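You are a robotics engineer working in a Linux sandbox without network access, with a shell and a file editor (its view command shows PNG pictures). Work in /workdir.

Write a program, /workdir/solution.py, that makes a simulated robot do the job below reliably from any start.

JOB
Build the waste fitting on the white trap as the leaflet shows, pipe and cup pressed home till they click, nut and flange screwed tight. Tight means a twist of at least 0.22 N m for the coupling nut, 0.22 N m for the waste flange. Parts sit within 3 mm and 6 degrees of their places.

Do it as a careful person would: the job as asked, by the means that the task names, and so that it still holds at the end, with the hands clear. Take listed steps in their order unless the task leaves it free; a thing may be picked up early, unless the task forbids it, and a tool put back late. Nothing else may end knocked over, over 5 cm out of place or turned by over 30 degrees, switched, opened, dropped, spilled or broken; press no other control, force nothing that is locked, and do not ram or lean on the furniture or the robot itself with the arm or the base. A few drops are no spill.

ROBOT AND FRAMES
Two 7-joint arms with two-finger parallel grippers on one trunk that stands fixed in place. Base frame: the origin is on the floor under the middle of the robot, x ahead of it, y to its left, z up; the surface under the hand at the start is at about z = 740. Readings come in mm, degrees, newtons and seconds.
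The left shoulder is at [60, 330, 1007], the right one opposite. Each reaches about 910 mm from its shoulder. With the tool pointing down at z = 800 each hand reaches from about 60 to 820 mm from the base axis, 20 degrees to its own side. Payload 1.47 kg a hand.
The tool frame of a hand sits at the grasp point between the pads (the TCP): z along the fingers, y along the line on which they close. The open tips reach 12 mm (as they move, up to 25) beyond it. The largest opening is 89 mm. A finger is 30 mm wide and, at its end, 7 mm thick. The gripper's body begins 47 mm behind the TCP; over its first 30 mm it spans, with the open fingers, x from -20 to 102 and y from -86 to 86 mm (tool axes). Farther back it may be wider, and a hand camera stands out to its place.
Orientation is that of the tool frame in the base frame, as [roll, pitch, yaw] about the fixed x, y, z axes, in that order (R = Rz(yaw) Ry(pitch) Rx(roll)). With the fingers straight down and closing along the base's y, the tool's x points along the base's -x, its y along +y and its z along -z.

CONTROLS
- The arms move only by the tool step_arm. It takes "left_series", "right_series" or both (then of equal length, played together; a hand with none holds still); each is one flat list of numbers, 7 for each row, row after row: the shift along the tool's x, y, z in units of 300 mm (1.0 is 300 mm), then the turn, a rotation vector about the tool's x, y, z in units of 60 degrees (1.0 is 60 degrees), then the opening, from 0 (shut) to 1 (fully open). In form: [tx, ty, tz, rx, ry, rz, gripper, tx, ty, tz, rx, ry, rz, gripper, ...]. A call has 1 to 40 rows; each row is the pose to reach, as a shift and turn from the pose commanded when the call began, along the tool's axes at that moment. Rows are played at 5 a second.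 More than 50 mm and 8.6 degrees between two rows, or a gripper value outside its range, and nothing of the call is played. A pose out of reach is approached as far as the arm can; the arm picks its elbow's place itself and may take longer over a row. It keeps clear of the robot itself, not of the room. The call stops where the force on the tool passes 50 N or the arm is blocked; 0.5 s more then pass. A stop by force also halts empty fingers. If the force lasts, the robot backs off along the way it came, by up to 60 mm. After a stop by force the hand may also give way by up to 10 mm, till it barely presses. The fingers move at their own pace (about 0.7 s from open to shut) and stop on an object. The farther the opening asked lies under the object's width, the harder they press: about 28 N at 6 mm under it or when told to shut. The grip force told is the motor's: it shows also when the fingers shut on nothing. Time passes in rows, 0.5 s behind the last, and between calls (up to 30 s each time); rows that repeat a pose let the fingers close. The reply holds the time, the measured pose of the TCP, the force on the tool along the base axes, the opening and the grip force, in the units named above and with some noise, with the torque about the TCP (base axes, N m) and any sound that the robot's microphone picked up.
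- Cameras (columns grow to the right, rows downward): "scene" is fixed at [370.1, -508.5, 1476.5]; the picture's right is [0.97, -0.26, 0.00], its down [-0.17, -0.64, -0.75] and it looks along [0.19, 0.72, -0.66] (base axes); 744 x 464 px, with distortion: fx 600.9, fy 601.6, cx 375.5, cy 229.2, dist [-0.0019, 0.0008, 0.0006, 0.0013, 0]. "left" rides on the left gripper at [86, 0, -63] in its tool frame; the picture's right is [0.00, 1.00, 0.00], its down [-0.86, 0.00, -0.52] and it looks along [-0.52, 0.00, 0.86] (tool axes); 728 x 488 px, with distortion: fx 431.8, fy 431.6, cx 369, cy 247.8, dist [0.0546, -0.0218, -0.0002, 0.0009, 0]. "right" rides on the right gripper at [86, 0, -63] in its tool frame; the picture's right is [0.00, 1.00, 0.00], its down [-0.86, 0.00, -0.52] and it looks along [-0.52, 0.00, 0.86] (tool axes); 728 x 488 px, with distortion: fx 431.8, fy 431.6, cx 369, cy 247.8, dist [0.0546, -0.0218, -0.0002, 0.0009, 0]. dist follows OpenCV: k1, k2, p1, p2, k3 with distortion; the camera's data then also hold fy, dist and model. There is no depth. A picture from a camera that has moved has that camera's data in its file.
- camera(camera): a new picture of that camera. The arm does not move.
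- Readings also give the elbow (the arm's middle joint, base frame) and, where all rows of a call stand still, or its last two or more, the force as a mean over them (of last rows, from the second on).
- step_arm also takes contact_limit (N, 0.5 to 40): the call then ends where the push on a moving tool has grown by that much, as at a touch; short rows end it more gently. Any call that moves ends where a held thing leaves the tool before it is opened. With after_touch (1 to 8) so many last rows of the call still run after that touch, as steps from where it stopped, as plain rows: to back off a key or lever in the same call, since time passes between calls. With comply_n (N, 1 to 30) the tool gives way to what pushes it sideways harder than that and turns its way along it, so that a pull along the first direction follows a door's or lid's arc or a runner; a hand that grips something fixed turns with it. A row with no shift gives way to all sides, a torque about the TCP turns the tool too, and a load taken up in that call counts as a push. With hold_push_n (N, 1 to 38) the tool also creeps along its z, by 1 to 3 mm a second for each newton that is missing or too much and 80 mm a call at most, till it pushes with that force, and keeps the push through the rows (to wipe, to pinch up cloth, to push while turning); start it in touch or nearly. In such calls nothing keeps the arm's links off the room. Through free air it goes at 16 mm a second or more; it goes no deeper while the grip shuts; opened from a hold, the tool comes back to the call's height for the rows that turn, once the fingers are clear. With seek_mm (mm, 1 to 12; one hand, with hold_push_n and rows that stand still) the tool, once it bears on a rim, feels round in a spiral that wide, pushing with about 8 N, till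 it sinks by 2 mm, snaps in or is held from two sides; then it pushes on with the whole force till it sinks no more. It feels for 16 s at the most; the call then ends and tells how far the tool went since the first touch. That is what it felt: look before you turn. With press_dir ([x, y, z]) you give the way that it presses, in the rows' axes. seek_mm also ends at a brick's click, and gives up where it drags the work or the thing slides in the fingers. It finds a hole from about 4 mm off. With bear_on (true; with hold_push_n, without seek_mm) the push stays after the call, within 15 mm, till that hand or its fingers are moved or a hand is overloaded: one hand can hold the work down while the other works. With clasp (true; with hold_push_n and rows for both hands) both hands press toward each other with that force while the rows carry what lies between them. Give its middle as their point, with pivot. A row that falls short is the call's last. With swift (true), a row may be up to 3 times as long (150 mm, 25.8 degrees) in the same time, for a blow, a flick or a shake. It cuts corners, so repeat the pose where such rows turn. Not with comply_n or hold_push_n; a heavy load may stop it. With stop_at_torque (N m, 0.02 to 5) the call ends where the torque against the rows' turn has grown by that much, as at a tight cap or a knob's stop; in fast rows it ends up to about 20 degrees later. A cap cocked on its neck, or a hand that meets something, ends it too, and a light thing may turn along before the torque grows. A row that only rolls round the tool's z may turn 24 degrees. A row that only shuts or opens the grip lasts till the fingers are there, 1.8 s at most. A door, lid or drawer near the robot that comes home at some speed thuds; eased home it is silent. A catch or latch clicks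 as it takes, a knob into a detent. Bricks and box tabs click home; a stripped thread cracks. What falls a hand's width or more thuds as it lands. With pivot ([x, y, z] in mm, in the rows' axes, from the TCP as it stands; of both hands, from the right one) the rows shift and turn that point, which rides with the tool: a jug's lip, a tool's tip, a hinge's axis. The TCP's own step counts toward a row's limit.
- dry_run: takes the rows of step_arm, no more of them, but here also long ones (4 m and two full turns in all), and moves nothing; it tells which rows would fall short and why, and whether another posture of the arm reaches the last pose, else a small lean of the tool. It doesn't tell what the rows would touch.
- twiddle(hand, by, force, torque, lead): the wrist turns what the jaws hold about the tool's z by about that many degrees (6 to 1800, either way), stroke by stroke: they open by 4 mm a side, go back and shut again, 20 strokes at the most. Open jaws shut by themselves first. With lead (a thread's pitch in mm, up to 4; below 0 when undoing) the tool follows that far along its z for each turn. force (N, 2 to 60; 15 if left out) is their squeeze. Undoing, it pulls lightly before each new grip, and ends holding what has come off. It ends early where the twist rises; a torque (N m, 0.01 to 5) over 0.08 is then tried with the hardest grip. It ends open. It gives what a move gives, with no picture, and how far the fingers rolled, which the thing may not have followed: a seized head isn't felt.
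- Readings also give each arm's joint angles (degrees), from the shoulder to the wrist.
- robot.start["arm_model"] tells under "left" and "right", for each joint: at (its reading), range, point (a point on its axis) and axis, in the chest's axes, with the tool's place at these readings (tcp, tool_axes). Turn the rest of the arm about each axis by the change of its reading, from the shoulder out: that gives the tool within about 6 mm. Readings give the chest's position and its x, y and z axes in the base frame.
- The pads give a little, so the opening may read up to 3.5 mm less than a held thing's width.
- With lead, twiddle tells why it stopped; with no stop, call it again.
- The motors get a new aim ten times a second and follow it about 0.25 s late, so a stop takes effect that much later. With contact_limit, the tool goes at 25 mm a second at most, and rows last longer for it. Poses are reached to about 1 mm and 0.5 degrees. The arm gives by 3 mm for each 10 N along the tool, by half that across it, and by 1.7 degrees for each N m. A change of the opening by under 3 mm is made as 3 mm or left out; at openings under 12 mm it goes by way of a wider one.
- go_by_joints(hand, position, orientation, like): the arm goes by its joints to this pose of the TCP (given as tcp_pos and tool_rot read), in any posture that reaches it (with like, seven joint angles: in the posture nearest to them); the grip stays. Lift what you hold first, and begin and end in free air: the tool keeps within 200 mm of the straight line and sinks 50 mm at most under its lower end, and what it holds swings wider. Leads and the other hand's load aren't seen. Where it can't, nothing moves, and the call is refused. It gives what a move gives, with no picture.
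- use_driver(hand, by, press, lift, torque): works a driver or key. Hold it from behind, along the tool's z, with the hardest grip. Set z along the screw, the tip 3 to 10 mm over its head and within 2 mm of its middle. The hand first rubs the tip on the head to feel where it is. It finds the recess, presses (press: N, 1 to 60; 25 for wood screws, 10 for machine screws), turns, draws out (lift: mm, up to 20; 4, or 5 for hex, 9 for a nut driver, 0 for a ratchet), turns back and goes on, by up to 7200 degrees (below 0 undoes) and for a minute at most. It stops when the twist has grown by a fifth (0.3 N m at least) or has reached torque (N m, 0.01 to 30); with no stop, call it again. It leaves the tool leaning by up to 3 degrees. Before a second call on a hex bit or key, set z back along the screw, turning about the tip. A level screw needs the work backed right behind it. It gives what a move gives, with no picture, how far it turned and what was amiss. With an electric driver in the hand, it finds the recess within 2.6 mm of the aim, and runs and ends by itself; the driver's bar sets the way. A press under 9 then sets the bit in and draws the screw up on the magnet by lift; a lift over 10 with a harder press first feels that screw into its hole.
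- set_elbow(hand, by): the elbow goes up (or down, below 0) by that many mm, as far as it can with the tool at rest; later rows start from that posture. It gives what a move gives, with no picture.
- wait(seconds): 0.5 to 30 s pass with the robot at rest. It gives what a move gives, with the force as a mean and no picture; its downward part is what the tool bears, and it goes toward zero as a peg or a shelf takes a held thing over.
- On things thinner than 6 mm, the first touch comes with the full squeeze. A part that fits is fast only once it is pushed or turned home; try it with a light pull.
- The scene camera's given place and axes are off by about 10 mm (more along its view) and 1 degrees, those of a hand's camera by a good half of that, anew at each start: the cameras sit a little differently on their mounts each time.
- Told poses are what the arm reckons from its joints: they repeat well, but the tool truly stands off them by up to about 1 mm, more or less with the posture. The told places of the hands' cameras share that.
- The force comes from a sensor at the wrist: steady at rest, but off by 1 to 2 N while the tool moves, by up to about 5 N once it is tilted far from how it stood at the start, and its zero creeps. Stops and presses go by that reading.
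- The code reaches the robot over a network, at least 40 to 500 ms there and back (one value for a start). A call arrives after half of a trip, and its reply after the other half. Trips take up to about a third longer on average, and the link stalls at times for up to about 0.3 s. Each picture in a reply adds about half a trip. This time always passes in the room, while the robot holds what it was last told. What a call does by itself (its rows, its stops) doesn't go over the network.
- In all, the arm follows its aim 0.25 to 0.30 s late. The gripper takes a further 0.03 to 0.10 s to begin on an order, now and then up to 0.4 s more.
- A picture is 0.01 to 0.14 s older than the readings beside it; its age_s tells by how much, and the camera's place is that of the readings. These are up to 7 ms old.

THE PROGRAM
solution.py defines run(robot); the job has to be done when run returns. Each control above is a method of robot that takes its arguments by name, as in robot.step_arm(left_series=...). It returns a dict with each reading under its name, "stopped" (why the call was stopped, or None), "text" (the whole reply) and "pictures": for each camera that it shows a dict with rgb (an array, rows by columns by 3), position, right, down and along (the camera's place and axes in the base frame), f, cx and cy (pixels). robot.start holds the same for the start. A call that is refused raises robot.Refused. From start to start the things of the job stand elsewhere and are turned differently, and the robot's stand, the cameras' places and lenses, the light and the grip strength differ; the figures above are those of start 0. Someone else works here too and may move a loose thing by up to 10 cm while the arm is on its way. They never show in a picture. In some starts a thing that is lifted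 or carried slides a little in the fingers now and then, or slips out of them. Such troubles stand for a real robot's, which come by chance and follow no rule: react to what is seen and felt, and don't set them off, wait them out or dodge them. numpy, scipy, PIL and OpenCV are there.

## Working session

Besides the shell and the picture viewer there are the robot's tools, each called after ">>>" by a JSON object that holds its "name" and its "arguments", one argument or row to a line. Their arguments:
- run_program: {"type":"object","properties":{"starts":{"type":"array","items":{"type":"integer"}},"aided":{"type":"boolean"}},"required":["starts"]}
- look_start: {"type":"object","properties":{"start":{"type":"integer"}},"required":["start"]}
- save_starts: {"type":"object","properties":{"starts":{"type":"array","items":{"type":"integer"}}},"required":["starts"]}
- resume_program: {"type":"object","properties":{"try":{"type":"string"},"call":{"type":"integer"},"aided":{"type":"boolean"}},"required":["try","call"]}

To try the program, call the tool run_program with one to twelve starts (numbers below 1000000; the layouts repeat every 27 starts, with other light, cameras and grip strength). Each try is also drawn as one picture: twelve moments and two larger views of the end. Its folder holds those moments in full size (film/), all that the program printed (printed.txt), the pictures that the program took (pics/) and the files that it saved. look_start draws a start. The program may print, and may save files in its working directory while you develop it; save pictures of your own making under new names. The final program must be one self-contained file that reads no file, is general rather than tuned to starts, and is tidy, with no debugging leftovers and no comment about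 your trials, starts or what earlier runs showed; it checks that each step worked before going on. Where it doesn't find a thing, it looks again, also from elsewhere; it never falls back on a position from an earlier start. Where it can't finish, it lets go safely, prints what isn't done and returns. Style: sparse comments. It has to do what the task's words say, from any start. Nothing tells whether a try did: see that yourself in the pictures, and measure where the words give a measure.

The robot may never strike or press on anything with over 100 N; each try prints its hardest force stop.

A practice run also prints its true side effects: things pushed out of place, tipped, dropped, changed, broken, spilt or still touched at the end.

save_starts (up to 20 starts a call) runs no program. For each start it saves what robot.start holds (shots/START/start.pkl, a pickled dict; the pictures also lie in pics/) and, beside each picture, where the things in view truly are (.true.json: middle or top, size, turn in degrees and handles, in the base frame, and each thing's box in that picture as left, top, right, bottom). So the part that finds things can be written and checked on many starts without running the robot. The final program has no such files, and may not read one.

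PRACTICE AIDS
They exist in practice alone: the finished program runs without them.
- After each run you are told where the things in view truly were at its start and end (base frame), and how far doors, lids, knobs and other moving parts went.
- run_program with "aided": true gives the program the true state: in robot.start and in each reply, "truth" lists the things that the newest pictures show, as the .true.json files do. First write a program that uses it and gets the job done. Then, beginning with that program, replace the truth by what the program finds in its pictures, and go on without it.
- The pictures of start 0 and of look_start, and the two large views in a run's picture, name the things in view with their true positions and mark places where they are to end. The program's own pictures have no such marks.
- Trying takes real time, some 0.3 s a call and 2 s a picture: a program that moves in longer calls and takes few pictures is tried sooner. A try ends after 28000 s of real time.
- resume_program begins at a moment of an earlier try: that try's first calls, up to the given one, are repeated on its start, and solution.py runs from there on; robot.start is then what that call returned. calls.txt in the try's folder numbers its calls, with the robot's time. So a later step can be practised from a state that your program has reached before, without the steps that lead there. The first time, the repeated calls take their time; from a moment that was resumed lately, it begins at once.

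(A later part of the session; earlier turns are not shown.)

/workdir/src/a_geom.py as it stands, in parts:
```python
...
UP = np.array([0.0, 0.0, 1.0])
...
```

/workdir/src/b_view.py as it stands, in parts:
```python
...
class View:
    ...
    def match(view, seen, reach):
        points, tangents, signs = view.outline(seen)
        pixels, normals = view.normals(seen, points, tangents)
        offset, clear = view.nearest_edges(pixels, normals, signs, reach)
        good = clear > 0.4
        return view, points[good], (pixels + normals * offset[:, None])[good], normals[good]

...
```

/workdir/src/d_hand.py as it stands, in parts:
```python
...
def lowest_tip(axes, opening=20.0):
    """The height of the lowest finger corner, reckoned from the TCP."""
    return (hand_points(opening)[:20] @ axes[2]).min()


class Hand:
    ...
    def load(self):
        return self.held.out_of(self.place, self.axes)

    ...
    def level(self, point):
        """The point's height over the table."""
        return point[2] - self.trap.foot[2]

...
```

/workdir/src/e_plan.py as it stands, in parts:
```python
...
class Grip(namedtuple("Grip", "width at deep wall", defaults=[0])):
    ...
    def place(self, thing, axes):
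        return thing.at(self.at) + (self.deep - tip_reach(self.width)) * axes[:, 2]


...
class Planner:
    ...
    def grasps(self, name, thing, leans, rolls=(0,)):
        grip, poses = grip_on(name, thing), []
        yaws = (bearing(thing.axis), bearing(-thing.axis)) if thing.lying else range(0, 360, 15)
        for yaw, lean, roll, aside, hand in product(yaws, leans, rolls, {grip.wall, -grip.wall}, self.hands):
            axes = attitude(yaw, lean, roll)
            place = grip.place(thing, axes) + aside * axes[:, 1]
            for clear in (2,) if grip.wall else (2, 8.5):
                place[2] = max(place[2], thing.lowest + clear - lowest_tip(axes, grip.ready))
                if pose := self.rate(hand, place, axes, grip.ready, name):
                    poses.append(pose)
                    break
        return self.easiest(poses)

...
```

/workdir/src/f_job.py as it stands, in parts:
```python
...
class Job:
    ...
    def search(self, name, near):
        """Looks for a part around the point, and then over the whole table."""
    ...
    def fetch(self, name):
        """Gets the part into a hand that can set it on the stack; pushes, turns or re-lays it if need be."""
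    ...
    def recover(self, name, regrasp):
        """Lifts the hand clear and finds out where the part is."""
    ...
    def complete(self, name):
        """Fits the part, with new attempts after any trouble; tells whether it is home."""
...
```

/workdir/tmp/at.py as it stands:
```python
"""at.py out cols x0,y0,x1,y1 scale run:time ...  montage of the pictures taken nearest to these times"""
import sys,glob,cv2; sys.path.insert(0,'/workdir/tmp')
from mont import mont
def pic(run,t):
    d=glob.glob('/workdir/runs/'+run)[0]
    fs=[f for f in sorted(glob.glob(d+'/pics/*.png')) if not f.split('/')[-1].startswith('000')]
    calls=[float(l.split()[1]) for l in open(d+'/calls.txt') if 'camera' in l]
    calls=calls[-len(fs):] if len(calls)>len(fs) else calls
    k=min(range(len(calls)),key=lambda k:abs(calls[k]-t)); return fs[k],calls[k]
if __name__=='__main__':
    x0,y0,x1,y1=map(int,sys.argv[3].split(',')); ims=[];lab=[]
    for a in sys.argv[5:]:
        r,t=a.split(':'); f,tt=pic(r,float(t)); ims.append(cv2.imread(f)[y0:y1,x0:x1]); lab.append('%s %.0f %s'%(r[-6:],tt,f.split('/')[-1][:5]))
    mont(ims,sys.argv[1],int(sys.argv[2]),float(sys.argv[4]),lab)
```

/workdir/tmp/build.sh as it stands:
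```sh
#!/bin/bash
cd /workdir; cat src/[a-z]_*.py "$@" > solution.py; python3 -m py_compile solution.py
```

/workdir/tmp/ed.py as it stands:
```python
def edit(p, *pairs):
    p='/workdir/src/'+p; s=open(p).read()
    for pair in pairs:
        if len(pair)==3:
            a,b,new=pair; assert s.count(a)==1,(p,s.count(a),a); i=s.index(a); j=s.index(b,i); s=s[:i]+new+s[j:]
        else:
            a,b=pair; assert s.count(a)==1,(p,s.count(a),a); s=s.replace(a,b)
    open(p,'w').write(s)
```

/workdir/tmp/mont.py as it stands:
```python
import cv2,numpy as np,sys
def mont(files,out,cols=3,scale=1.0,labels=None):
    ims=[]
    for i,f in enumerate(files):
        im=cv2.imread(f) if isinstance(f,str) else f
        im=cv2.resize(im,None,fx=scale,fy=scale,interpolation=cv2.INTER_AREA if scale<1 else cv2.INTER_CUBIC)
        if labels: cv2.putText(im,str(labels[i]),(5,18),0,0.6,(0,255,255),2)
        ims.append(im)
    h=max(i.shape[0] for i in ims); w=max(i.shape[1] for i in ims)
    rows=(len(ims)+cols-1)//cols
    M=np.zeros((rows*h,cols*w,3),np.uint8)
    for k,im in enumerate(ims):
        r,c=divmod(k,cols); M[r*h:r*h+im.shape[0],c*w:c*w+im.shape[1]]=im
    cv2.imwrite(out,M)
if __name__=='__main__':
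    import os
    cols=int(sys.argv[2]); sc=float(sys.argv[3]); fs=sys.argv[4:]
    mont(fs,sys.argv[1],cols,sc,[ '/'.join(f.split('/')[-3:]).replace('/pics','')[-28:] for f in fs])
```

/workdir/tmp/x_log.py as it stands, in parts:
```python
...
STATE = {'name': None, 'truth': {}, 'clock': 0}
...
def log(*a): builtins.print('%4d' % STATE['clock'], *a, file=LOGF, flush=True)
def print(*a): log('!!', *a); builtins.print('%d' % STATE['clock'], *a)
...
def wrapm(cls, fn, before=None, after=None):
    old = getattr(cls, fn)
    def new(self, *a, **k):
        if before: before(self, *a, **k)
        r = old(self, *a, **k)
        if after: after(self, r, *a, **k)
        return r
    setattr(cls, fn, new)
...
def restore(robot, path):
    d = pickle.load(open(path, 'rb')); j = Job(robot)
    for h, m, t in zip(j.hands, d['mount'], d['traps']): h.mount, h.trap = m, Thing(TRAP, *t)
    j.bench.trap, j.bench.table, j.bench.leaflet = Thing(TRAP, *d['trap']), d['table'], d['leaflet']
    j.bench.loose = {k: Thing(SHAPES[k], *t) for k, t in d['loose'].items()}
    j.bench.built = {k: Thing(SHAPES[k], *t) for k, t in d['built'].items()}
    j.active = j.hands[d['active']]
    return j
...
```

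>>> {"name": "run_program", "arguments": {
  "starts": [75,76,77,78,79,80],
  "aided": true
}}

```text
start 75: the program ran to its end; ended at 686 s after 346 calls; force stops 0; side effects: none; picture: runs/055_start75/film.png
truly, at the start (base frame, mm): pipe seal middle [697.0, 284.0, 744.0], turned 131.0 degrees; waste gasket middle [384.0, -55.0, 744.0], turned -158.0 degrees; basin plug middle [622.0, -216.0, 755.0], turned -82.0 degrees; tail pipe middle [478.0, 4.0, 756.0], turned 144.0 degrees; coupling nut middle [655.0, 182.0, 751.0], turned -22.0 degrees; waste cup middle [620.0, -345.0, 762.0], turned 100.0 degrees; waste flange middle [683.0, -92.0, 754.0], turned 33.0 degrees
truly, at the end (base frame, mm): waste gasket middle [601.0, 49.0, 908.0], turned -136.0 degrees; basin plug middle [600.0, 50.0, 916.0], turned -60.0 degrees; tail pipe middle [600.0, 50.0, 842.0], turned 135.0 degrees; coupling nut middle [600.0, 50.0, 833.0], turned -34.0 degrees; waste cup middle [600.0, 50.0, 886.0], turned 130.0 degrees; waste flange middle [600.0, 50.0, 906.0], turned 34.0 degrees
685 the waste fitting is built

start 76: the program ran to its end; ended at 674 s after 346 calls; force stops 0; side effects: none; picture: runs/055_start76/film.png
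truly, at the start (base frame, mm): pipe seal middle [521.0, 217.0, 744.0], turned -40.0 degrees; waste gasket middle [561.0, -128.0, 744.0], turned 139.0 degrees; basin plug middle [325.0, -78.0, 755.0], turned -51.0 degrees; tail pipe middle [626.0, 370.0, 756.0], turned -85.0 degrees; coupling nut middle [632.0, 256.0, 751.0], turned -31.0 degrees; waste cup middle [683.0, -66.0, 762.0], turned -13.0 degrees; waste flange middle [442.0, 4.0, 754.0], turned 123.0 degrees
truly, at the end (base frame, mm): waste gasket middle [601.0, 50.0, 908.0], turned 150.0 degrees; basin plug middle [600.0, 50.0, 916.0], turned -18.0 degrees; tail pipe middle [600.0, 50.0, 842.0], turned -106.0 degrees; coupling nut middle [600.0, 50.0, 833.0], turned -62.0 degrees; waste cup middle [600.0, 50.0, 886.0], turned -12.0 degrees; waste flange middle [600.0, 50.0, 906.0], turned 110.0 degrees
674 the waste fitting is built

start 77: the program ran to its end; ended at 685 s after 359 calls; force stops 0; side effects: none; picture: runs/055_start77/film.png
truly, at the start (base frame, mm): pipe seal middle [670.0, 300.0, 744.0], turned 153.0 degrees; waste gasket middle [484.0, 88.0, 744.0], turned 118.0 degrees; basin plug middle [562.0, -224.0, 755.0], turned -30.0 degrees; tail pipe middle [701.0, 157.0, 756.0], turned -134.0 degrees; coupling nut middle [495.0, -62.0, 751.0], turned -112.0 degrees; waste cup middle [647.0, -93.0, 762.0], turned 159.0 degrees; waste flange middle [659.0, -277.0, 754.0], turned -10.0 degrees
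truly, at the end (base frame, mm): pipe seal middle [601.0, 50.0, 836.0], turned 118.0 degrees; waste gasket middle [600.0, 50.0, 908.0], turned 107.0 degrees; tail pipe middle [600.0, 50.0, 842.0], turned -103.0 degrees; coupling nut middle [600.0, 50.0, 833.0], turned -96.0 degrees; waste cup middle [600.0, 50.0, 886.0], turned -179.0 degrees
684 the waste fitting is built

start 78: the program ran to its end; ended at 815 s after 387 calls; force stops 0; side effects: none; picture: runs/055_start78/film.png
truly, at the start (base frame, mm): pipe seal middle [675.0, 182.0, 744.0], turned 95.0 degrees; waste gasket middle [701.0, -331.0, 744.0], turned 115.0 degrees; basin plug middle [576.0, -122.0, 755.0], turned 42.0 degrees; tail pipe middle [593.0, 195.0, 756.0], turned 30.0 degrees; coupling nut middle [477.0, 74.0, 751.0], turned 125.0 degrees; waste cup middle [694.0, -154.0, 762.0], turned 10.0 degrees; waste flange middle [477.0, -249.0, 754.0], turned 56.0 degrees
truly, at the end (base frame, mm): waste gasket middle [600.0, 50.0, 908.0], turned 144.0 degrees; basin plug middle [600.0, 49.0, 916.0], turned 53.0 degrees; tail pipe middle [600.0, 50.0, 842.0], turned -141.0 degrees; coupling nut middle [600.0, 50.0, 833.0], turned 116.0 degrees; waste cup middle [600.0, 50.0, 886.0], turned 36.0 degrees; waste flange middle [600.0, 50.0, 906.0], turned 66.0 degrees
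146 pipe: it slipped out of the fingers
488 cup: it is no longer where it was
815 the waste fitting is built

start 79: the program ran to its end; ended at 805 s after 358 calls; force stops 0; side effects: none; picture: runs/055_start79/film.png
truly, at the start (base frame, mm): pipe seal middle [495.0, 209.0, 744.0], turned 177.0 degrees; waste gasket middle [644.0, -143.0, 744.0], turned 104.0 degrees; basin plug middle [726.0, -129.0, 755.0], turned -41.0 degrees; tail pipe middle [507.0, 57.0, 756.0], turned -57.0 degrees; coupling nut middle [767.0, 51.0, 751.0], turned 113.0 degrees; waste cup middle [686.0, 310.0, 762.0], turned 167.0 degrees; waste flange middle [611.0, -242.0, 754.0], turned 125.0 degrees
truly, at the end (base frame, mm): waste gasket middle [651.0, 100.0, 908.0], turned 93.0 degrees; basin plug middle [650.0, 100.0, 916.0], turned -27.0 degrees; tail pipe middle [650.0, 100.0, 842.0], turned 128.0 degrees; coupling nut middle [650.0, 100.0, 833.0], turned 128.0 degrees; waste cup middle [650.0, 100.0, 886.0], turned 142.0 degrees; waste flange middle [650.0, 100.0, 906.0], turned 156.0 degrees
98 pipe: it is no longer where it was
804 the waste fitting is built

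start 80: the program ran to its end; ended at 727 s after 391 calls; force stops 0; side effects: none; picture: runs/055_start80/film.png
truly, at the start (base frame, mm): pipe seal middle [801.0, 234.0, 744.0], turned -97.0 degrees; waste gasket middle [640.0, 189.0, 744.0], turned 169.0 degrees; basin plug middle [722.0, -92.0, 755.0], turned 14.0 degrees; tail pipe middle [727.0, 100.0, 756.0], turned -43.0 degrees; coupling nut middle [463.0, -12.0, 751.0], turned -135.0 degrees; waste cup middle [531.0, -310.0, 762.0], turned 139.0 degrees; waste flange middle [672.0, -196.0, 754.0], turned -118.0 degrees
truly, at the end (base frame, mm): waste gasket middle [601.0, 50.0, 908.0], turned -126.0 degrees; tail pipe middle [600.0, 50.0, 842.0], turned -105.0 degrees; coupling nut middle [600.0, 50.0, 833.0], turned -120.0 degrees; waste cup middle [600.0, 50.0, 886.0], turned 171.0 degrees
162 seal: the fingers did not get it
183 seal: the fingers did not get it
482 gasket: it slipped out of the fingers
727 the waste fitting is built
```

View /workdir/runs/055_start77/film.png

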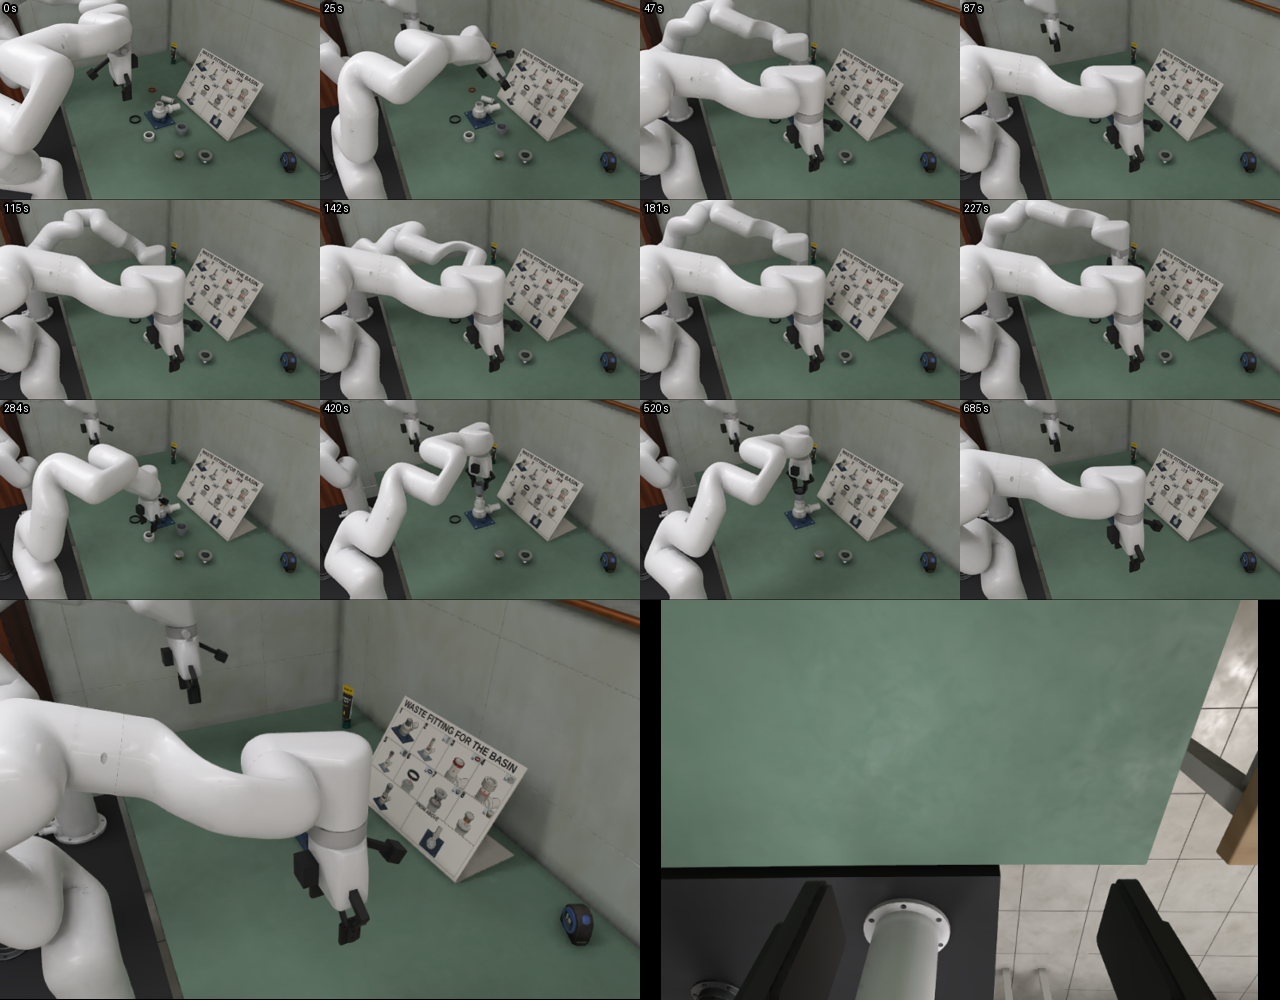

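```bash
cd /workdir; cat runs/055_start80/log.txt | cut -c1-190
```

```text
  48 calib left [ 0.5  1.6 -3.6  0.2 -0.5 -0.2] [599.7  50.5 739.9]
  64   repose [  5.  16.  31. 117. -17.  25.  12.]
  70 calib right [-8.3  1.1  3.9 -0.3  0.4  0. ] [600.   50.1 740. ]
  70 loose pipe(725,100,t90 b145) seal(802,234) gasket(639,188) cup(530,-309) plug(721,-92) nut(462,-10) flange(672,-195)
  70 state pipe after call 35
  70 == pipe
  70 take left [705.5 114.5 775.4] [-35.  45.   0.] effort 228
  86   repose [ 35. -35. -40. 132. -22.  77.   6.]
 101   load [-0.8  0.2  0.8] turn 0.6 [0.67, 0.72] w 31.5 err [-0.4  1.2 -0.9] tilt 90/90
 107   load [ 0.2 -0.2  2.1] turn 0.8 [0.49, 0.67] w 31.5 err [-0.1  1.3 -0.1] tilt 1/0
 113   load [-0.4 -0.  -0.6] turn 1.3 [0.68, 0.68] w 31.5 err [ 0.4  1.8 -0.5] tilt 1/1
 119   let go l [593.1  28.  868.1] [-107.  -47.   -1.] w31.5 F[ 1.4 -0.7  0.7] [ 0.1  0.2 67.4]
 126   stack [-0.7  0.1 65.2] 0.69 err [-1.2  0.9 -1.8] tilt 1/0
 130   gauge 21 -> 20.7 asked 21.0
 140   push 12  tips [  0.7  -1.2 139.1] w 20.7 [-1.4  0.8 11.6]
 142   >> ['heard: snap']
 142   push 20  tips [ -0.3  -0.6 138. ] w 21.6 [-0.1 -0.2 19.1]
 148   stack [ 0.2 -0.4 64.4] 0.72 err [-0.7  0.5 -1.6] tilt 1/0
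 148 state seal after call 79
 148 == seal
 148 take left [798.4 248.1 768.9] [0. 9. 0.] effort 54
 162 !! seal: the fingers did not get it
 168 loose gasket(639,189) seal(788,231) cup(530,-309) plug(721,-92) nut(462,-10) flange(672,-195)
 168 == seal
 168 take left [784.7 245.7 768.9] [0. 9. 0.] effort 52
 183 !! seal: the fingers did not get it
 189 loose seal(776,228) gasket(639,189) cup(530,-309) plug(721,-92) nut(462,-10) flange(672,-195)
 189 == seal
 189 take left [764.  222.  768.9] [-60.  -0.   0.] effort 17
 207   load [-0.5  0.  -0.3] turn 0.6 [0.75, 0.75] w 11.5 err [-0.5  0.8 -0.2] tilt 1/0
 211   load [0.1 0.2 0.5] turn 0.2 [0.79, 0.78] w 11.5 err [-0.6  1.5 -0.5] tilt 0/1
 216   load [ 0.1 -0.3  0.3] turn 0.1 [0.77, 0.77] w 11.5 err [-0.6  1.  -0.1] tilt 0/1
 220   let go l [592.7  38.3 904.3] [-29.   1.   0.] w11.5 F[ 0.7 -0.4 -0.4] [ -0.1   0.  135.8]
 222   push 9  tips [ -6.1 -12.6 138. ] w 11.5 [0.2 0.2 7.8]
 225   push 2.5  tips [ -6.6 -13.  138.1] w 14.7 [ 0.3 -0.7  2.6]
 237   stack [  0.5  -0.5 135.6] 0.88 err [0.2 1.  0.6] tilt 1/1
 241   gauge 33.8 -> 34.0 asked 33.8
 247   push 13  tips [  0.8  -0.5 140.6] w 34.5 [-1.7  1.5 10.5]
 249   push 13  tips [  0.5  -0.4 139.2] w 34.5 [ 0.2  0.6 11.3]
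 250   push 13  tips [  0.4  -0.7 137.7] w 34.5 [ 0.6  0.7 11.4]
 252   push 13  tips [  0.6  -0.2 135.3] w 34.5 [ 0.1  0.2 11.2]
 253   push 13  tips [  0.6  -0.2 133.9] w 34.5 [-0.1  0.7 11.5]
 254   push 13  tips [  0.6  -0.4 131.7] w 34.5 [-0.6  0.7 11.7]
 263   gauge 32.7 -> 32.9 asked 32.7
 265   push 13  tips [  0.8  -0.7 130.2] w 33.1 [-0.6  0.6 11.6]
 267   push 16  tips [  0.7  -0.1 120. ] w 33.1 [ 0.   0.2 11.1]
 270   push 16  tips [  0.4   0.  109.2] w 33.1 [-0.2 -0.1 10.9]
 272   push 16  tips [ 0.5 -0.1 99.9] w 33.6 [ 0.6 -0.3 12.4]
 274   push 16  tips [ 0.6 -0.1 99.8] w 32.4 [-1.6  1.3 16. ]
 280   stack [-0.  -0.5 91.7] 0.79 err [-0.4  1.  -0.3] tilt 1/0
 280 state nut after call 174
 280 == nut
 280 take left [462.9 -10.9 766.6] [-45.  -0.   0.] effort 9
 294   load [-0.1 -0.   0.3] turn 0.3 [0.69, 0.68] w 48.8 err [ 0.1  1.3 -0.4] tilt 0/0
 297   load [-0.2  0.3  0. ] turn 0.1 [0.67, 0.67] w 48.8 err [ 0.1  1.  -0.5] tilt 0/0
 299   load [-0.1 -0.3 -0.1] turn 0.1 [0.65, 0.65] w 48.8 err [-0.   0.5 -0.4] tilt 0/0
 309   let go l [599.6  50.8 856.4] [-27.   0.   0.] w48.8 F[ 0.2 -0.2 -0.4] [-0.   0.3 89.5]
 313   stack [-0.4  0.2 88.4] 0.74 err [-0.6  0.7 -0.6] tilt 0/0
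 393   >> ['fingers rolled: 1079.0', 'strokes: 8', 'stopped: the twist at the wrist rose to the torque asked for']
 397   stack [-0.5  0.1 81. ] 0.76 err [-0.7  0.6 -1. ] tilt 0/0
 397 state cup after call 203
 397 == cup
 397 take right [ 531.  -309.4  784.9] [ 0. -0.  0.] effort 0
 417   load [ 0.5  0.1 -0.7] turn 0.1 [0.68, 0.68] w 55.7 err [-0.1 -0.4  0.8] tilt 0/0
 421   load [-0.4 -0.2 -0.3] turn 0.1 [0.72, 0.72] w 55.7 err [-0.3  0.4  1.2] tilt 0/0
 423   load [0.1 0.1 0.5] turn 0.0 [0.72, 0.72] w 55.7 err [-0.1  0.6  0.6] tilt 0/0
 432   let go r [600.5  49.8 909.5] [32. -0.  0.] w55.7 F[-0.7  0.3  1.5] [  0.4  -0.3 124.8]
 436   stack [  0.3  -0.1 125.1] 0.83 err [ 0.4 -0.   0.6] tilt 0/0
 441   gauge 39 -> 39.1 asked 39.0
 451   push 12  tips [  0.2   0.7 169.7] w 40.0 [-1.5  0.2 11.9]
 453   >> ['heard: snap']
 453   push 20  tips [ -0.2   1.4 168.1] w 37.5 [ 0.2  1.3 19.6]
 455   >> ['stopped in row 5 (right hand): the held thing left the tool']
 459   stack [ -0.2  -0.2 123.8] 0.83 err [-0.1 -0.1  0.4] tilt 0/0
 459 state gasket after call 250
 459 == gasket
 459 take left [645.6 211.9 768.2] [-15.  -0.   0.] effort 10
 482   >> ['stopped in row 4 (left hand): the held thing left the tool']
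 482 !! gasket: it slipped out of the fingers
 491   stack None 0.26 
 494 loose gasket(592,204) plug(721,-92) flange(672,-195)
 494 == gasket
 494 take left [598.5 227.  768.1] [-15.  -0.   0.] effort 10
 511   load [-0.5 -0.1  1. ] turn 0.8 [0.76, 0.78] w 9.7 err [-0.6  1.2  0.3] tilt 1/1
 514   load [ 0.1  0.  -0. ] turn 0.2 [0.76, 0.77] w 9.7 err [ 0.2  0.6 -0.2] tilt 0/1
 519   load [-0.   0.3 -0.1] turn 0.2 [0.77, 0.77] w 9.7 err [-0.6  0.3 -0.2] tilt 0/1
 526   let go l [609.8  71.8 935.3] [-24.   1.  -1.] w9.7 F[ 0.4 -0.2  0.3] [  0.2  -0.3 166.6]
 529   push 9  tips [ 10.9  20.6 167.8] w 9.7 [-1.   1.   8.5]
 532   push 2.5  tips [ 10.8  20.6 167.7] w 12.4 [-0.4  0.3  2.6]
 542   stack [  1.   -0.1 165.8] 0.8 err [-0.3  0.6  0.2] tilt 2/2
 547   gauge 45 -> 44.9 asked 45.0
 552   push 13  tips [  0.4  -0.1 173. ] w 45.5 [-0.1 -0.6 11.3]
 554   push 13  tips [  0.6  -0.1 172. ] w 45.5 [-1.6  0.5 12.9]
 559   stack [  0.7  -0.  163.2] 0.89 err [-0.6  0.5 -0.3] tilt 0/0
 559 state flange after call 321
 559 == flange
 559 take right [ 672.8 -195.8  772. ] [15. -0.  0.] effort 6
 578   load [-0.1  0.1 -0.7] turn 0.1 [0.68, 0.68] w 58.0 err [-0.5  0.   0.4] tilt 0/0
 582   load [ 0.1 -0.   0.3] turn 0.0 [0.67, 0.68] w 58.0 err [-1.1 -0.3 -0.4] tilt 0/0
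 585   load [ 0.1 -0.1  0.2] turn 0.1 [0.66, 0.66] w 58.0 err [-0.5  0.2 -0.2] tilt 0/0
 594   let go r [599.6  49.9 930.4] [28. -0.  0.] w58.0 F[-1.3  0.6  0.3] [ -0.4  -0.  158.2]
 599   stack [ -0.4  -0.2 158. ] 0.85 err [-0.4 -0.1  0. ] tilt 0/0
 679   >> ['fingers rolled: 1079.0', 'strokes: 8', 'stopped: the twist at the wrist rose to the torque asked for']
 683   stack [ -0.7  -0.4 152. ] 0.85 err [-0.7 -0.3  0.1] tilt 0/0
 683 state plug after call 358
 683 == plug
 683 take right [721.9 -92.2 778.8] [30. -0.  0.] effort 4
 698   load [-0.6 -0.   0.5] turn 1.0 [0.64, 0.7] w 39.6 err [-0.7  0.2 -0.3] tilt 1/0
 702   load [-0.3  0.4  0. ] turn 0.5 [0.63, 0.62] w 39.6 err [-1.6 -0.5 -0. ] tilt 0/1
 707   load [-0.1 -0.3  0.5] turn 0.4 [0.69, 0.69] w 39.6 err [-1.3 -1.2 -1.5] tilt 1/1
 716   push 6  tips [ -0.2   0.  181.5] w 39.6 [-1.2  0.4  1.1]
 717   load [ 0.3 -0.  -0.1] turn 0.1 [0.69, 0.7] w 39.6 err [-0.8 -0.4 -1.2] tilt 1/1
 717   let go r [599.5  49.9 945.4] [37.  1. -0.] w39.6 F[-1.1  0.4  1. ] [ -1.   -0.6 165.4]
 722   stack [ -0.2  -0.1 160.2] 0.83 err [-0.2  0.  -0.3] tilt 0/0
 727 !! the waste fitting is built
```

```bash
cd /workdir/tmp && awk '$2>150 && $2<190' ../runs/055_start80/calls.txt | tr '\n' ';' ; python at.py m.png 3 150,150,600,488 1.1 055_start80:153 055_start80:156 055_start80:174 055_start80:177 055_start80:196 055_start80:199; python - <<'E'
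import pickle,numpy as np
for s in range(0,27,2):
    d=pickle.load(open(f'/workdir/shots/{s}/start.pkl','rb')); print(np.round(d['pictures']['scene']['position']),end=' ')
E
```

```text
80 152.6 s step_arm;81 152.7 s camera;82 155.2 s step_arm;83 155.2 s camera;84 156.2 s step_arm;85 157.8 s step_arm;86 159.5 s step_arm;87 160.3 s step_arm;88 161.1 s step_arm;89 162.6 s step_arm;90 164.4 s step_arm;91 165.8 s step_arm;92 168.3 s step_arm;93 168.3 s camera;94 172.3 s step_arm;95 172.4 s camera;96 174.7 s step_arm;97 174.8 s camera;98 175.7 s step_arm;99 176.5 s step_arm;100 178.1 s step_arm;101 179.9 s step_arm;102 180.7 s step_arm;103 181.5 s step_arm;104 183.0 s step_arm;105 185.1 s step_arm;106 186.5 s step_arm;107 189.0 s step_arm;108 189.1 s camera;[ 370. -508. 1476.] [  69.  568. 1773.] [ 222.  553. 1381.] [ 224.  611. 1858.] [ 185. -743. 1255.] [  78. -649. 2033.] [ 344. -625. 1373.] [ 146.  800. 1836.] [ 217.  664. 1392.] [ 165. -708. 1461.] [ 341. -626. 1416.] [ 216. -561. 1422.] [ 308.  564. 1455.] [ 264. -708. 1450.] 
```

View /workdir/tmp/m.png

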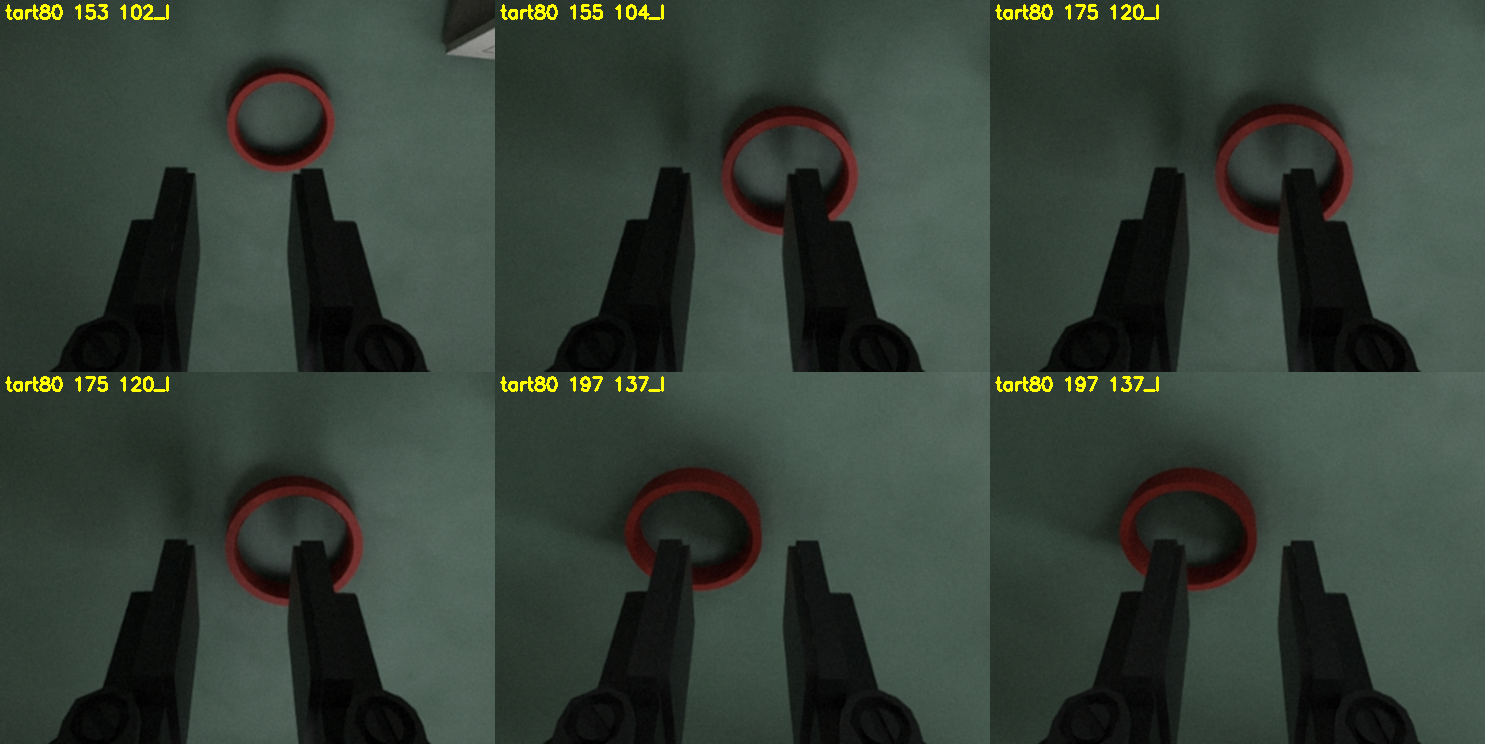

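```bash
cd /workdir && cat >> tmp/x_log.py <<'E'
def _jaws_after(h, r, w):
    if w == 0 and h.level(h.tips) < 70: log('  shut w', h.opening, 'low corner %.1f' % h.level(h.place + lowest_tip(h.axes, h.opening) * UP), h.force)
wrapm(Hand, 'jaws', after=_jaws_after)
def _shift_after(h, r, by, *a, **k):
    if k.get('contact_limit') == 2: log('  touch', r, 'low corner %.1f' % h.level(h.place + lowest_tip(h.axes, h.opening) * UP), h.force)
wrapm(Hand, 'shift', after=_shift_after)
E
cat > tmp/x_resume.py <<'E'

def run(robot):
    j = restore(robot, '/workdir/runs/%s/state_%s.pkl' % (RUN, NAMES[0]))
    for name in NAMES:
        if not j.complete(name): break
    builtins.print(list(j.bench.built))
E
cat > tmp/x4.py <<'E'
def run(robot):
    j = restore(robot, '/workdir/runs/055_start80/state_seal.pkl'); STATE['name']='seal'
    for _ in range(3):
        try: j.fetch('seal'); break
        except Trouble as e: log('!!', e); j.recover('seal', False)
E
tmp/build.sh tmp/x_log.py tmp/x4.py
```

```text
(no output)
```

>>> {"name": "resume_program", "arguments": {
  "try": "055_start80",
  "call": 79,
  "aided": true
}}

```text
start 80: the program ran to its end; ended at 166 s after 13 calls; force stops 0; side effects: wa seal is still touched; picture: runs/056_start80/film.png
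truly, at the start (base frame, mm): pipe seal middle [801.0, 234.0, 744.0], turned -97.0 degrees; waste gasket middle [640.0, 189.0, 744.0], turned 169.0 degrees; basin plug middle [722.0, -92.0, 755.0], turned 14.0 degrees; tail pipe middle [727.0, 100.0, 756.0], turned -43.0 degrees; coupling nut middle [463.0, -12.0, 751.0], turned -135.0 degrees; waste cup middle [531.0, -310.0, 762.0], turned 139.0 degrees; waste flange middle [672.0, -196.0, 754.0], turned -118.0 degrees
truly, at the end (base frame, mm): pipe seal middle [799.0, 233.0, 804.0], turned -99.0 degrees; waste gasket middle [640.0, 189.0, 744.0], turned 169.0 degrees; waste cup middle [531.0, -310.0, 762.0], turned 139.0 degrees; waste flange middle [672.0, -196.0, 754.0], turned -118.0 degrees; leaflet middle [899.0, -43.0, 873.0], turned -97.0 degrees
```

```bash
cd /workdir && cat $(ls -d runs/*start80 | tail -1)/log.txt | cut -c1-170; grep -h touch runs/055*/log.txt | head
```

```text
 148   >> ['taken']
 148   >> ['taken']
 148 take left [798.4 248.1 768.9] [0. 9. 0.] effort 54
 161   touch True low corner 0.0 [-0.1  0.5  0.2]
 164   shut w 10.8 low corner 2.9 [0.5 0.6 1.3]
 166   load [-1.4  0.2 -0.8] turn 1.0 [0.75, 0.8] w 10.8 err [-0.1  0.9  0.5] tilt 1/2
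```

```bash
cd /workdir/tmp && python - <<'E'
from ed import edit
edit('e_plan.py', ('''            for clear in (2,) if grip.wall else (2, 8.5):
''','''            if grip.wall:
                place[2] -= 15 * abs(axes[2, 0])  # both corners of a leaning finger have to be inside the ring
            for clear in (0.5,) if grip.wall else (2, 8.5):
'''))
E
cat > summ.py <<'E'
"""summ.py RUNPREFIX : anomalies in the logs"""
import sys,glob,re
for d in sorted(glob.glob('/workdir/runs/%s_*'%sys.argv[1]),key=lambda d:int(d.split('start')[1])):
    name=None; out=[]; last={}
    for l in open(d+'/log.txt'):
        t=l[:4].strip(); b=l[5:].rstrip()
        if b.startswith('=='): name=b[3:]
        if 'seek' in b: out.append(f'{t} {name} seek')
        if b.startswith('lay down'): out.append(f'{t} {name} lay')
        if b.startswith('  >>') and not re.search(r"heard: snap'\]|fingers rolled: 10\d\d.*rose to the torque|left the tool|push on the tool|contact",b): out.append(f'{t} {name} {b[5:150]}')
        m=re.match(r'  push (\d+)',b)
        if m: last[name]=max(last.get(name,0),int(m[1]))
        if b.startswith('  stack [') :
            v=[float(x) for x in b[9:].split(']')[0].split()]; last[name+'z']=v[2]
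        if b.startswith('  load') and name:
            m=re.search(r'turn ([\d.]+) \[([\d.]+), ([\d.]+)\]',b)
            if m and (float(m[1])>5 or max(float(m[2]),float(m[3]))<0.5): out.append(f'{t} {name} {b[2:90]}')
    print(d.split('/')[-1],' '.join('%s %sN %s'%(n[:2],last.get(n,''),last.get(n+'z')) for n in 'pipe seal nut cup gasket flange plug'.split()))
    for o in out: print('     ',o)
E
python summ.py 055; cd .. && tmp/build.sh tmp/x_log.py
```

```text
055_start75 pi 28N 63.9 se 19N 91.2 nu N 81.1 cu 35N 123.3 ga 13N 163.4 fl N 151.9 pl 6N 159.4
055_start76 pi 28N 64.7 se 13N 91.5 nu N 81.5 cu 28N 123.5 ga 16N 163.5 fl N 152.0 pl 6N 158.9
055_start77 pi 28N 64.1 se 16N 91.5 nu N 81.4 cu 20N 123.6 ga 13N 163.2 fl 6N 151.8 pl 6N 160.1
      103 pipe lay
055_start78 pi 28N 64.5 se 19N 91.4 nu N 80.8 cu 20N 123.5 ga 16N 164.0 fl N 151.7 pl 6N 159.5
      110 pipe lay
055_start79 pi 28N 64.6 se 28N 93.0 nu N 80.9 cu 28N 123.5 ga 13N 163.2 fl N 151.1 pl N 159.0
055_start80 pi 20N 64.4 se 16N 91.7 nu N 81.0 cu 20N 123.8 ga 13N 163.2 fl N 152.0 pl 6N 160.2
```

>>> {"name": "run_program", "arguments": {
  "starts": [81,82,83,84,85,86,87,88,89,90,91,92],
  "aided": true
}}

```text
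start 81: the program ran to its end; ended at 927 s after 445 calls; force stops 0; side effects: none; picture: runs/057_start81/film.png
truly, at the start (base frame, mm): pipe seal middle [405.0, 234.0, 744.0], turned -121.0 degrees; waste gasket middle [699.0, -18.0, 744.0], turned 45.0 degrees; basin plug middle [619.0, -108.0, 755.0], turned -152.0 degrees; tail pipe middle [612.0, 256.0, 756.0], turned 157.0 degrees; coupling nut middle [715.0, 392.0, 751.0], turned -138.0 degrees; waste cup middle [523.0, -57.0, 762.0], turned 139.0 degrees; waste flange middle [496.0, 97.0, 754.0], turned -131.0 degrees
truly, at the end (base frame, mm): waste gasket middle [601.0, 100.0, 908.0], turned 91.0 degrees; basin plug middle [600.0, 101.0, 916.0], turned 28.0 degrees; tail pipe middle [600.0, 100.0, 842.0], turned -91.0 degrees; coupling nut middle [600.0, 100.0, 833.0], turned 180.0 degrees; waste cup middle [600.0, 100.0, 886.0], turned 158.0 degrees; waste flange middle [600.0, 100.0, 906.0], turned -108.0 degrees
501 gasket: it slipped out of the fingers
756 plug: it slipped out of the fingers
830 plug: it slipped out of the fingers
927 the waste fitting is built

start 82: the program ran to its end; ended at 819 s after 404 calls; force stops 0; side effects: none; picture: runs/057_start82/film.png
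truly, at the start (base frame, mm): pipe seal middle [470.0, 197.0, 744.0], turned -40.0 degrees; waste gasket middle [766.0, 97.0, 744.0], turned 134.0 degrees; basin plug middle [656.0, -135.0, 755.0], turned -79.0 degrees; tail pipe middle [711.0, 269.0, 756.0], turned 3.0 degrees; coupling nut middle [573.0, -83.0, 751.0], turned -146.0 degrees; waste cup middle [482.0, 91.0, 762.0], turned 125.0 degrees; waste flange middle [642.0, -266.0, 754.0], turned -38.0 degrees
truly, at the end (base frame, mm): waste gasket middle [651.0, 50.0, 908.0], turned -145.0 degrees; basin plug middle [650.0, 50.0, 916.0], turned -45.0 degrees; tail pipe middle [650.0, 50.0, 842.0], turned -119.0 degrees; coupling nut middle [650.0, 50.0, 833.0], turned -134.0 degrees; waste cup middle [650.0, 50.0, 886.0], turned 137.0 degrees; waste flange middle [650.0, 50.0, 906.0], turned -28.0 degrees
452 gasket: there is no free way for the hand
546 flange: it slipped out of the fingers
721 plug: it slipped out of the fingers
819 the waste fitting is built

start 83: the program ran to its end; ended at 788 s after 360 calls; force stops 0; side effects: none; picture: runs/057_start83/film.png
truly, at the start (base frame, mm): pipe seal middle [701.0, 50.0, 744.0], turned -72.0 degrees; waste gasket middle [708.0, -374.0, 744.0], turned 71.0 degrees; basin plug middle [492.0, -305.0, 755.0], turned 12.0 degrees; tail pipe middle [661.0, 204.0, 756.0], turned -95.0 degrees; coupling nut middle [580.0, 91.0, 751.0], turned -126.0 degrees; waste cup middle [424.0, -49.0, 762.0], turned 36.0 degrees; waste flange middle [468.0, -154.0, 754.0], turned -161.0 degrees
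truly, at the end (base frame, mm): waste gasket middle [601.0, -50.0, 908.0], turned 98.0 degrees; basin plug middle [600.0, -50.0, 916.0], turned 40.0 degrees; tail pipe middle [600.0, -50.0, 842.0], turned 105.0 degrees; coupling nut middle [600.0, -50.0, 833.0], turned -139.0 degrees; waste cup middle [600.0, -50.0, 886.0], turned 52.0 degrees; waste flange middle [600.0, -50.0, 906.0], turned -168.0 degrees
787 the waste fitting is built

start 84: the program ran to its end; ended at 722 s after 395 calls; force stops 0; side effects: none; picture: runs/057_start84/film.png
truly, at the start (base frame, mm): pipe seal middle [567.0, 204.0, 744.0], turned -78.0 degrees; waste gasket middle [456.0, 156.0, 744.0], turned -104.0 degrees; basin plug middle [471.0, -227.0, 755.0], turned 19.0 degrees; tail pipe middle [740.0, 253.0, 756.0], turned -152.0 degrees; coupling nut middle [482.0, 2.0, 751.0], turned 27.0 degrees; waste cup middle [703.0, -38.0, 762.0], turned -126.0 degrees; waste flange middle [676.0, -137.0, 754.0], turned 118.0 degrees
truly, at the end (base frame, mm): waste gasket middle [601.0, 50.0, 908.0], turned -115.0 degrees; basin plug middle [600.0, 50.0, 916.0], turned 49.0 degrees; tail pipe middle [600.0, 50.0, 842.0], turned -104.0 degrees; coupling nut middle [600.0, 50.0, 833.0], turned 44.0 degrees; waste cup middle [600.0, 50.0, 886.0], turned -118.0 degrees; waste flange middle [600.0, 50.0, 906.0], turned 121.0 degrees
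257 seal: it does not slide home
721 the waste fitting is built

start 85: the program ran to its end; ended at 822 s after 447 calls; force stops 0; side effects: none; picture: runs/057_start85/film.png
truly, at the start (base frame, mm): pipe seal middle [575.0, 217.0, 744.0], turned -130.0 degrees; waste gasket middle [514.0, -177.0, 744.0], turned 122.0 degrees; basin plug middle [716.0, -178.0, 755.0], turned -174.0 degrees; tail pipe middle [589.0, 125.0, 756.0], turned 127.0 degrees; coupling nut middle [716.0, 96.0, 751.0], turned -170.0 degrees; waste cup middle [611.0, -172.0, 762.0], turned -142.0 degrees; waste flange middle [705.0, -384.0, 754.0], turned 136.0 degrees
truly, at the end (base frame, mm): waste gasket middle [600.0, -50.0, 908.0], turned -115.0 degrees; basin plug middle [600.0, -50.0, 916.0], turned 123.0 degrees; tail pipe middle [600.0, -50.0, 842.0], turned -133.0 degrees; coupling nut middle [600.0, -50.0, 833.0], turned 162.0 degrees; waste cup middle [600.0, -50.0, 886.0], turned -164.0 degrees; waste flange middle [600.0, -50.0, 906.0], turned 159.0 degrees
161 seal: it is no longer where it was
469 gasket: it slipped out of the fingers
692 plug: it slipped out of the fingers
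735 plug: it slipped out of the fingers
822 the waste fitting is built

start 86: the program ran to its end; ended at 677 s after 348 calls; force stops 0; side effects: none; picture: runs/057_start86/film.png
truly, at the start (base frame, mm): pipe seal middle [529.0, 21.0, 744.0], turned -159.0 degrees; waste gasket middle [589.0, -108.0, 744.0], turned -75.0 degrees; basin plug middle [693.0, -212.0, 755.0], turned 36.0 degrees; tail pipe middle [539.0, 245.0, 756.0], turned 52.0 degrees; coupling nut middle [747.0, 205.0, 751.0], turned -152.0 degrees; waste cup middle [666.0, 229.0, 762.0], turned -79.0 degrees; waste flange middle [499.0, 106.0, 754.0], turned 140.0 degrees
truly, at the end (base frame, mm): waste gasket middle [650.0, 49.0, 908.0], turned -52.0 degrees; tail pipe middle [650.0, 50.0, 842.0], turned 134.0 degrees; coupling nut middle [650.0, 50.0, 833.0], turned -163.0 degrees; waste cup middle [650.0, 50.0, 886.0], turned -95.0 degrees; waste flange middle [650.0, 50.0, 906.0], turned 121.0 degrees
501 flange: it is no longer where it was
676 the waste fitting is built

start 87: the program ran to its end; ended at 693 s after 348 calls; force stops 0; side effects: none; picture: runs/057_start87/film.png
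truly, at the start (base frame, mm): pipe seal middle [716.0, -51.0, 744.0], turned 52.0 degrees; waste gasket middle [575.0, -80.0, 744.0], turned -101.0 degrees; basin plug middle [451.0, -112.0, 755.0], turned -9.0 degrees; tail pipe middle [713.0, 179.0, 756.0], turned 156.0 degrees; coupling nut middle [604.0, 192.0, 751.0], turned 103.0 degrees; waste cup middle [443.0, 58.0, 762.0], turned 125.0 degrees; waste flange middle [583.0, -224.0, 754.0], turned -5.0 degrees
truly, at the end (base frame, mm): waste gasket middle [600.0, 50.0, 908.0], turned -88.0 degrees; basin plug middle [599.0, 50.0, 916.0], turned 6.0 degrees; tail pipe middle [600.0, 50.0, 842.0], turned -102.0 degrees; coupling nut middle [600.0, 50.0, 833.0], turned 97.0 degrees; waste cup middle [600.0, 50.0, 886.0], turned 116.0 degrees; waste flange middle [600.0, 50.0, 906.0], turned 0.0 degrees
693 the waste fitting is built

start 88: the program ran to its end; ended at 765 s after 352 calls; force stops 0; side effects: none; picture: runs/057_start88/film.png
truly, at the start (base frame, mm): pipe seal middle [538.0, -33.0, 744.0], turned 121.0 degrees; waste gasket middle [443.0, 113.0, 744.0], turned 151.0 degrees; basin plug middle [552.0, -147.0, 755.0], turned -155.0 degrees; tail pipe middle [526.0, 138.0, 756.0], turned 55.0 degrees; coupling nut middle [499.0, 380.0, 751.0], turned 77.0 degrees; waste cup middle [529.0, -239.0, 762.0], turned 150.0 degrees; waste flange middle [680.0, -66.0, 754.0], turned -9.0 degrees
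truly, at the end (base frame, mm): waste gasket middle [601.0, 99.0, 908.0], turned 150.0 degrees; basin plug middle [600.0, 99.0, 916.0], turned -133.0 degrees; tail pipe middle [600.0, 100.0, 842.0], turned 60.0 degrees; coupling nut middle [600.0, 100.0, 833.0], turned 46.0 degrees; waste cup middle [600.0, 100.0, 886.0], turned -106.0 degrees; waste flange middle [600.0, 100.0, 906.0], turned -21.0 degrees
428 cup: it is no longer where it was
764 the waste fitting is built

start 89: the program ran to its end; ended at 716 s after 362 calls; force stops 0; side effects: none; picture: runs/057_start89/film.png
truly, at the start (base frame, mm): pipe seal middle [680.0, -43.0, 744.0], turned -177.0 degrees; waste gasket middle [401.0, -64.0, 744.0], turned 22.0 degrees; basin plug middle [478.0, 103.0, 755.0], turned 108.0 degrees; tail pipe middle [668.0, 343.0, 756.0], turned 76.0 degrees; coupling nut middle [572.0, 280.0, 751.0], turned 167.0 degrees; waste cup middle [368.0, 38.0, 762.0], turned -33.0 degrees; waste flange middle [795.0, -257.0, 754.0], turned -97.0 degrees
truly, at the end (base frame, mm): waste gasket middle [601.0, 50.0, 908.0], turned 49.0 degrees; tail pipe middle [600.0, 50.0, 842.0], turned -107.0 degrees; coupling nut middle [600.0, 50.0, 833.0], turned 129.0 degrees; waste cup middle [600.0, 50.0, 886.0], turned -10.0 degrees
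716 the waste fitting is built

start 90: the program ran to its end; ended at 772 s after 386 calls; force stops 0; side effects: none; picture: runs/057_start90/film.png
truly, at the start (base frame, mm): pipe seal middle [565.0, 356.0, 744.0], turned 87.0 degrees; waste gasket middle [700.0, -106.0, 744.0], turned -52.0 degrees; basin plug middle [490.0, 125.0, 755.0], turned 58.0 degrees; tail pipe middle [720.0, 298.0, 756.0], turned -120.0 degrees; coupling nut middle [688.0, 451.0, 751.0], turned 95.0 degrees; waste cup middle [728.0, -8.0, 762.0], turned -27.0 degrees; waste flange middle [609.0, -40.0, 754.0], turned 107.0 degrees
truly, at the end (base frame, mm): waste gasket middle [601.0, 150.0, 908.0], turned -42.0 degrees; basin plug middle [599.0, 150.0, 916.0], turned 73.0 degrees; tail pipe middle [600.0, 150.0, 842.0], turned 45.0 degrees; coupling nut middle [600.0, 150.0, 833.0], turned 65.0 degrees; waste cup middle [600.0, 150.0, 886.0], turned -9.0 degrees; waste flange middle [600.0, 150.0, 906.0], turned 110.0 degrees
771 the waste fitting is built

start 91: the program ran to its end; ended at 689 s after 346 calls; force stops 0; side effects: none; picture: runs/057_start91/film.png
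truly, at the start (base frame, mm): pipe seal middle [613.0, 443.0, 744.0], turned 115.0 degrees; waste gasket middle [623.0, -76.0, 744.0], turned -166.0 degrees; basin plug middle [725.0, -64.0, 755.0], turned 31.0 degrees; tail pipe middle [541.0, 328.0, 756.0], turned 62.0 degrees; coupling nut middle [688.0, 320.0, 751.0], turned -110.0 degrees; waste cup middle [519.0, 218.0, 762.0], turned 122.0 degrees; waste flange middle [663.0, -201.0, 754.0], turned 2.0 degrees
truly, at the end (base frame, mm): waste gasket middle [600.0, 99.0, 908.0], turned -160.0 degrees; basin plug middle [600.0, 100.0, 916.0], turned 61.0 degrees; tail pipe middle [600.0, 100.0, 842.0], turned 60.0 degrees; coupling nut middle [600.0, 100.0, 833.0], turned -133.0 degrees; waste cup middle [600.0, 100.0, 886.0], turned 112.0 degrees; waste flange middle [600.0, 100.0, 906.0], turned 7.0 degrees
97 pipe: it is no longer where it was
689 the waste fitting is built

start 92: the program ran to its end; ended at 670 s after 348 calls; force stops 0; side effects: none; picture: runs/057_start92/film.png
truly, at the start (base frame, mm): pipe seal middle [523.0, 154.0, 744.0], turned 135.0 degrees; waste gasket middle [475.0, -94.0, 744.0], turned 36.0 degrees; basin plug middle [624.0, -327.0, 755.0], turned -119.0 degrees; tail pipe middle [469.0, 24.0, 756.0], turned -129.0 degrees; coupling nut middle [560.0, 249.0, 751.0], turned -132.0 degrees; waste cup middle [664.0, 74.0, 762.0], turned 165.0 degrees; waste flange middle [706.0, -259.0, 754.0], turned -68.0 degrees
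truly, at the end (base frame, mm): waste gasket middle [600.0, -50.0, 908.0], turned 25.0 degrees; basin plug middle [600.0, -50.0, 916.0], turned -88.0 degrees; tail pipe middle [600.0, -50.0, 842.0], turned 59.0 degrees; coupling nut middle [600.0, -50.0, 833.0], turned -148.0 degrees; waste cup middle [600.0, -50.0, 886.0], turned 159.0 degrees; waste flange middle [600.0, -50.0, 906.0], turned -80.0 degrees
670 the waste fitting is built
```

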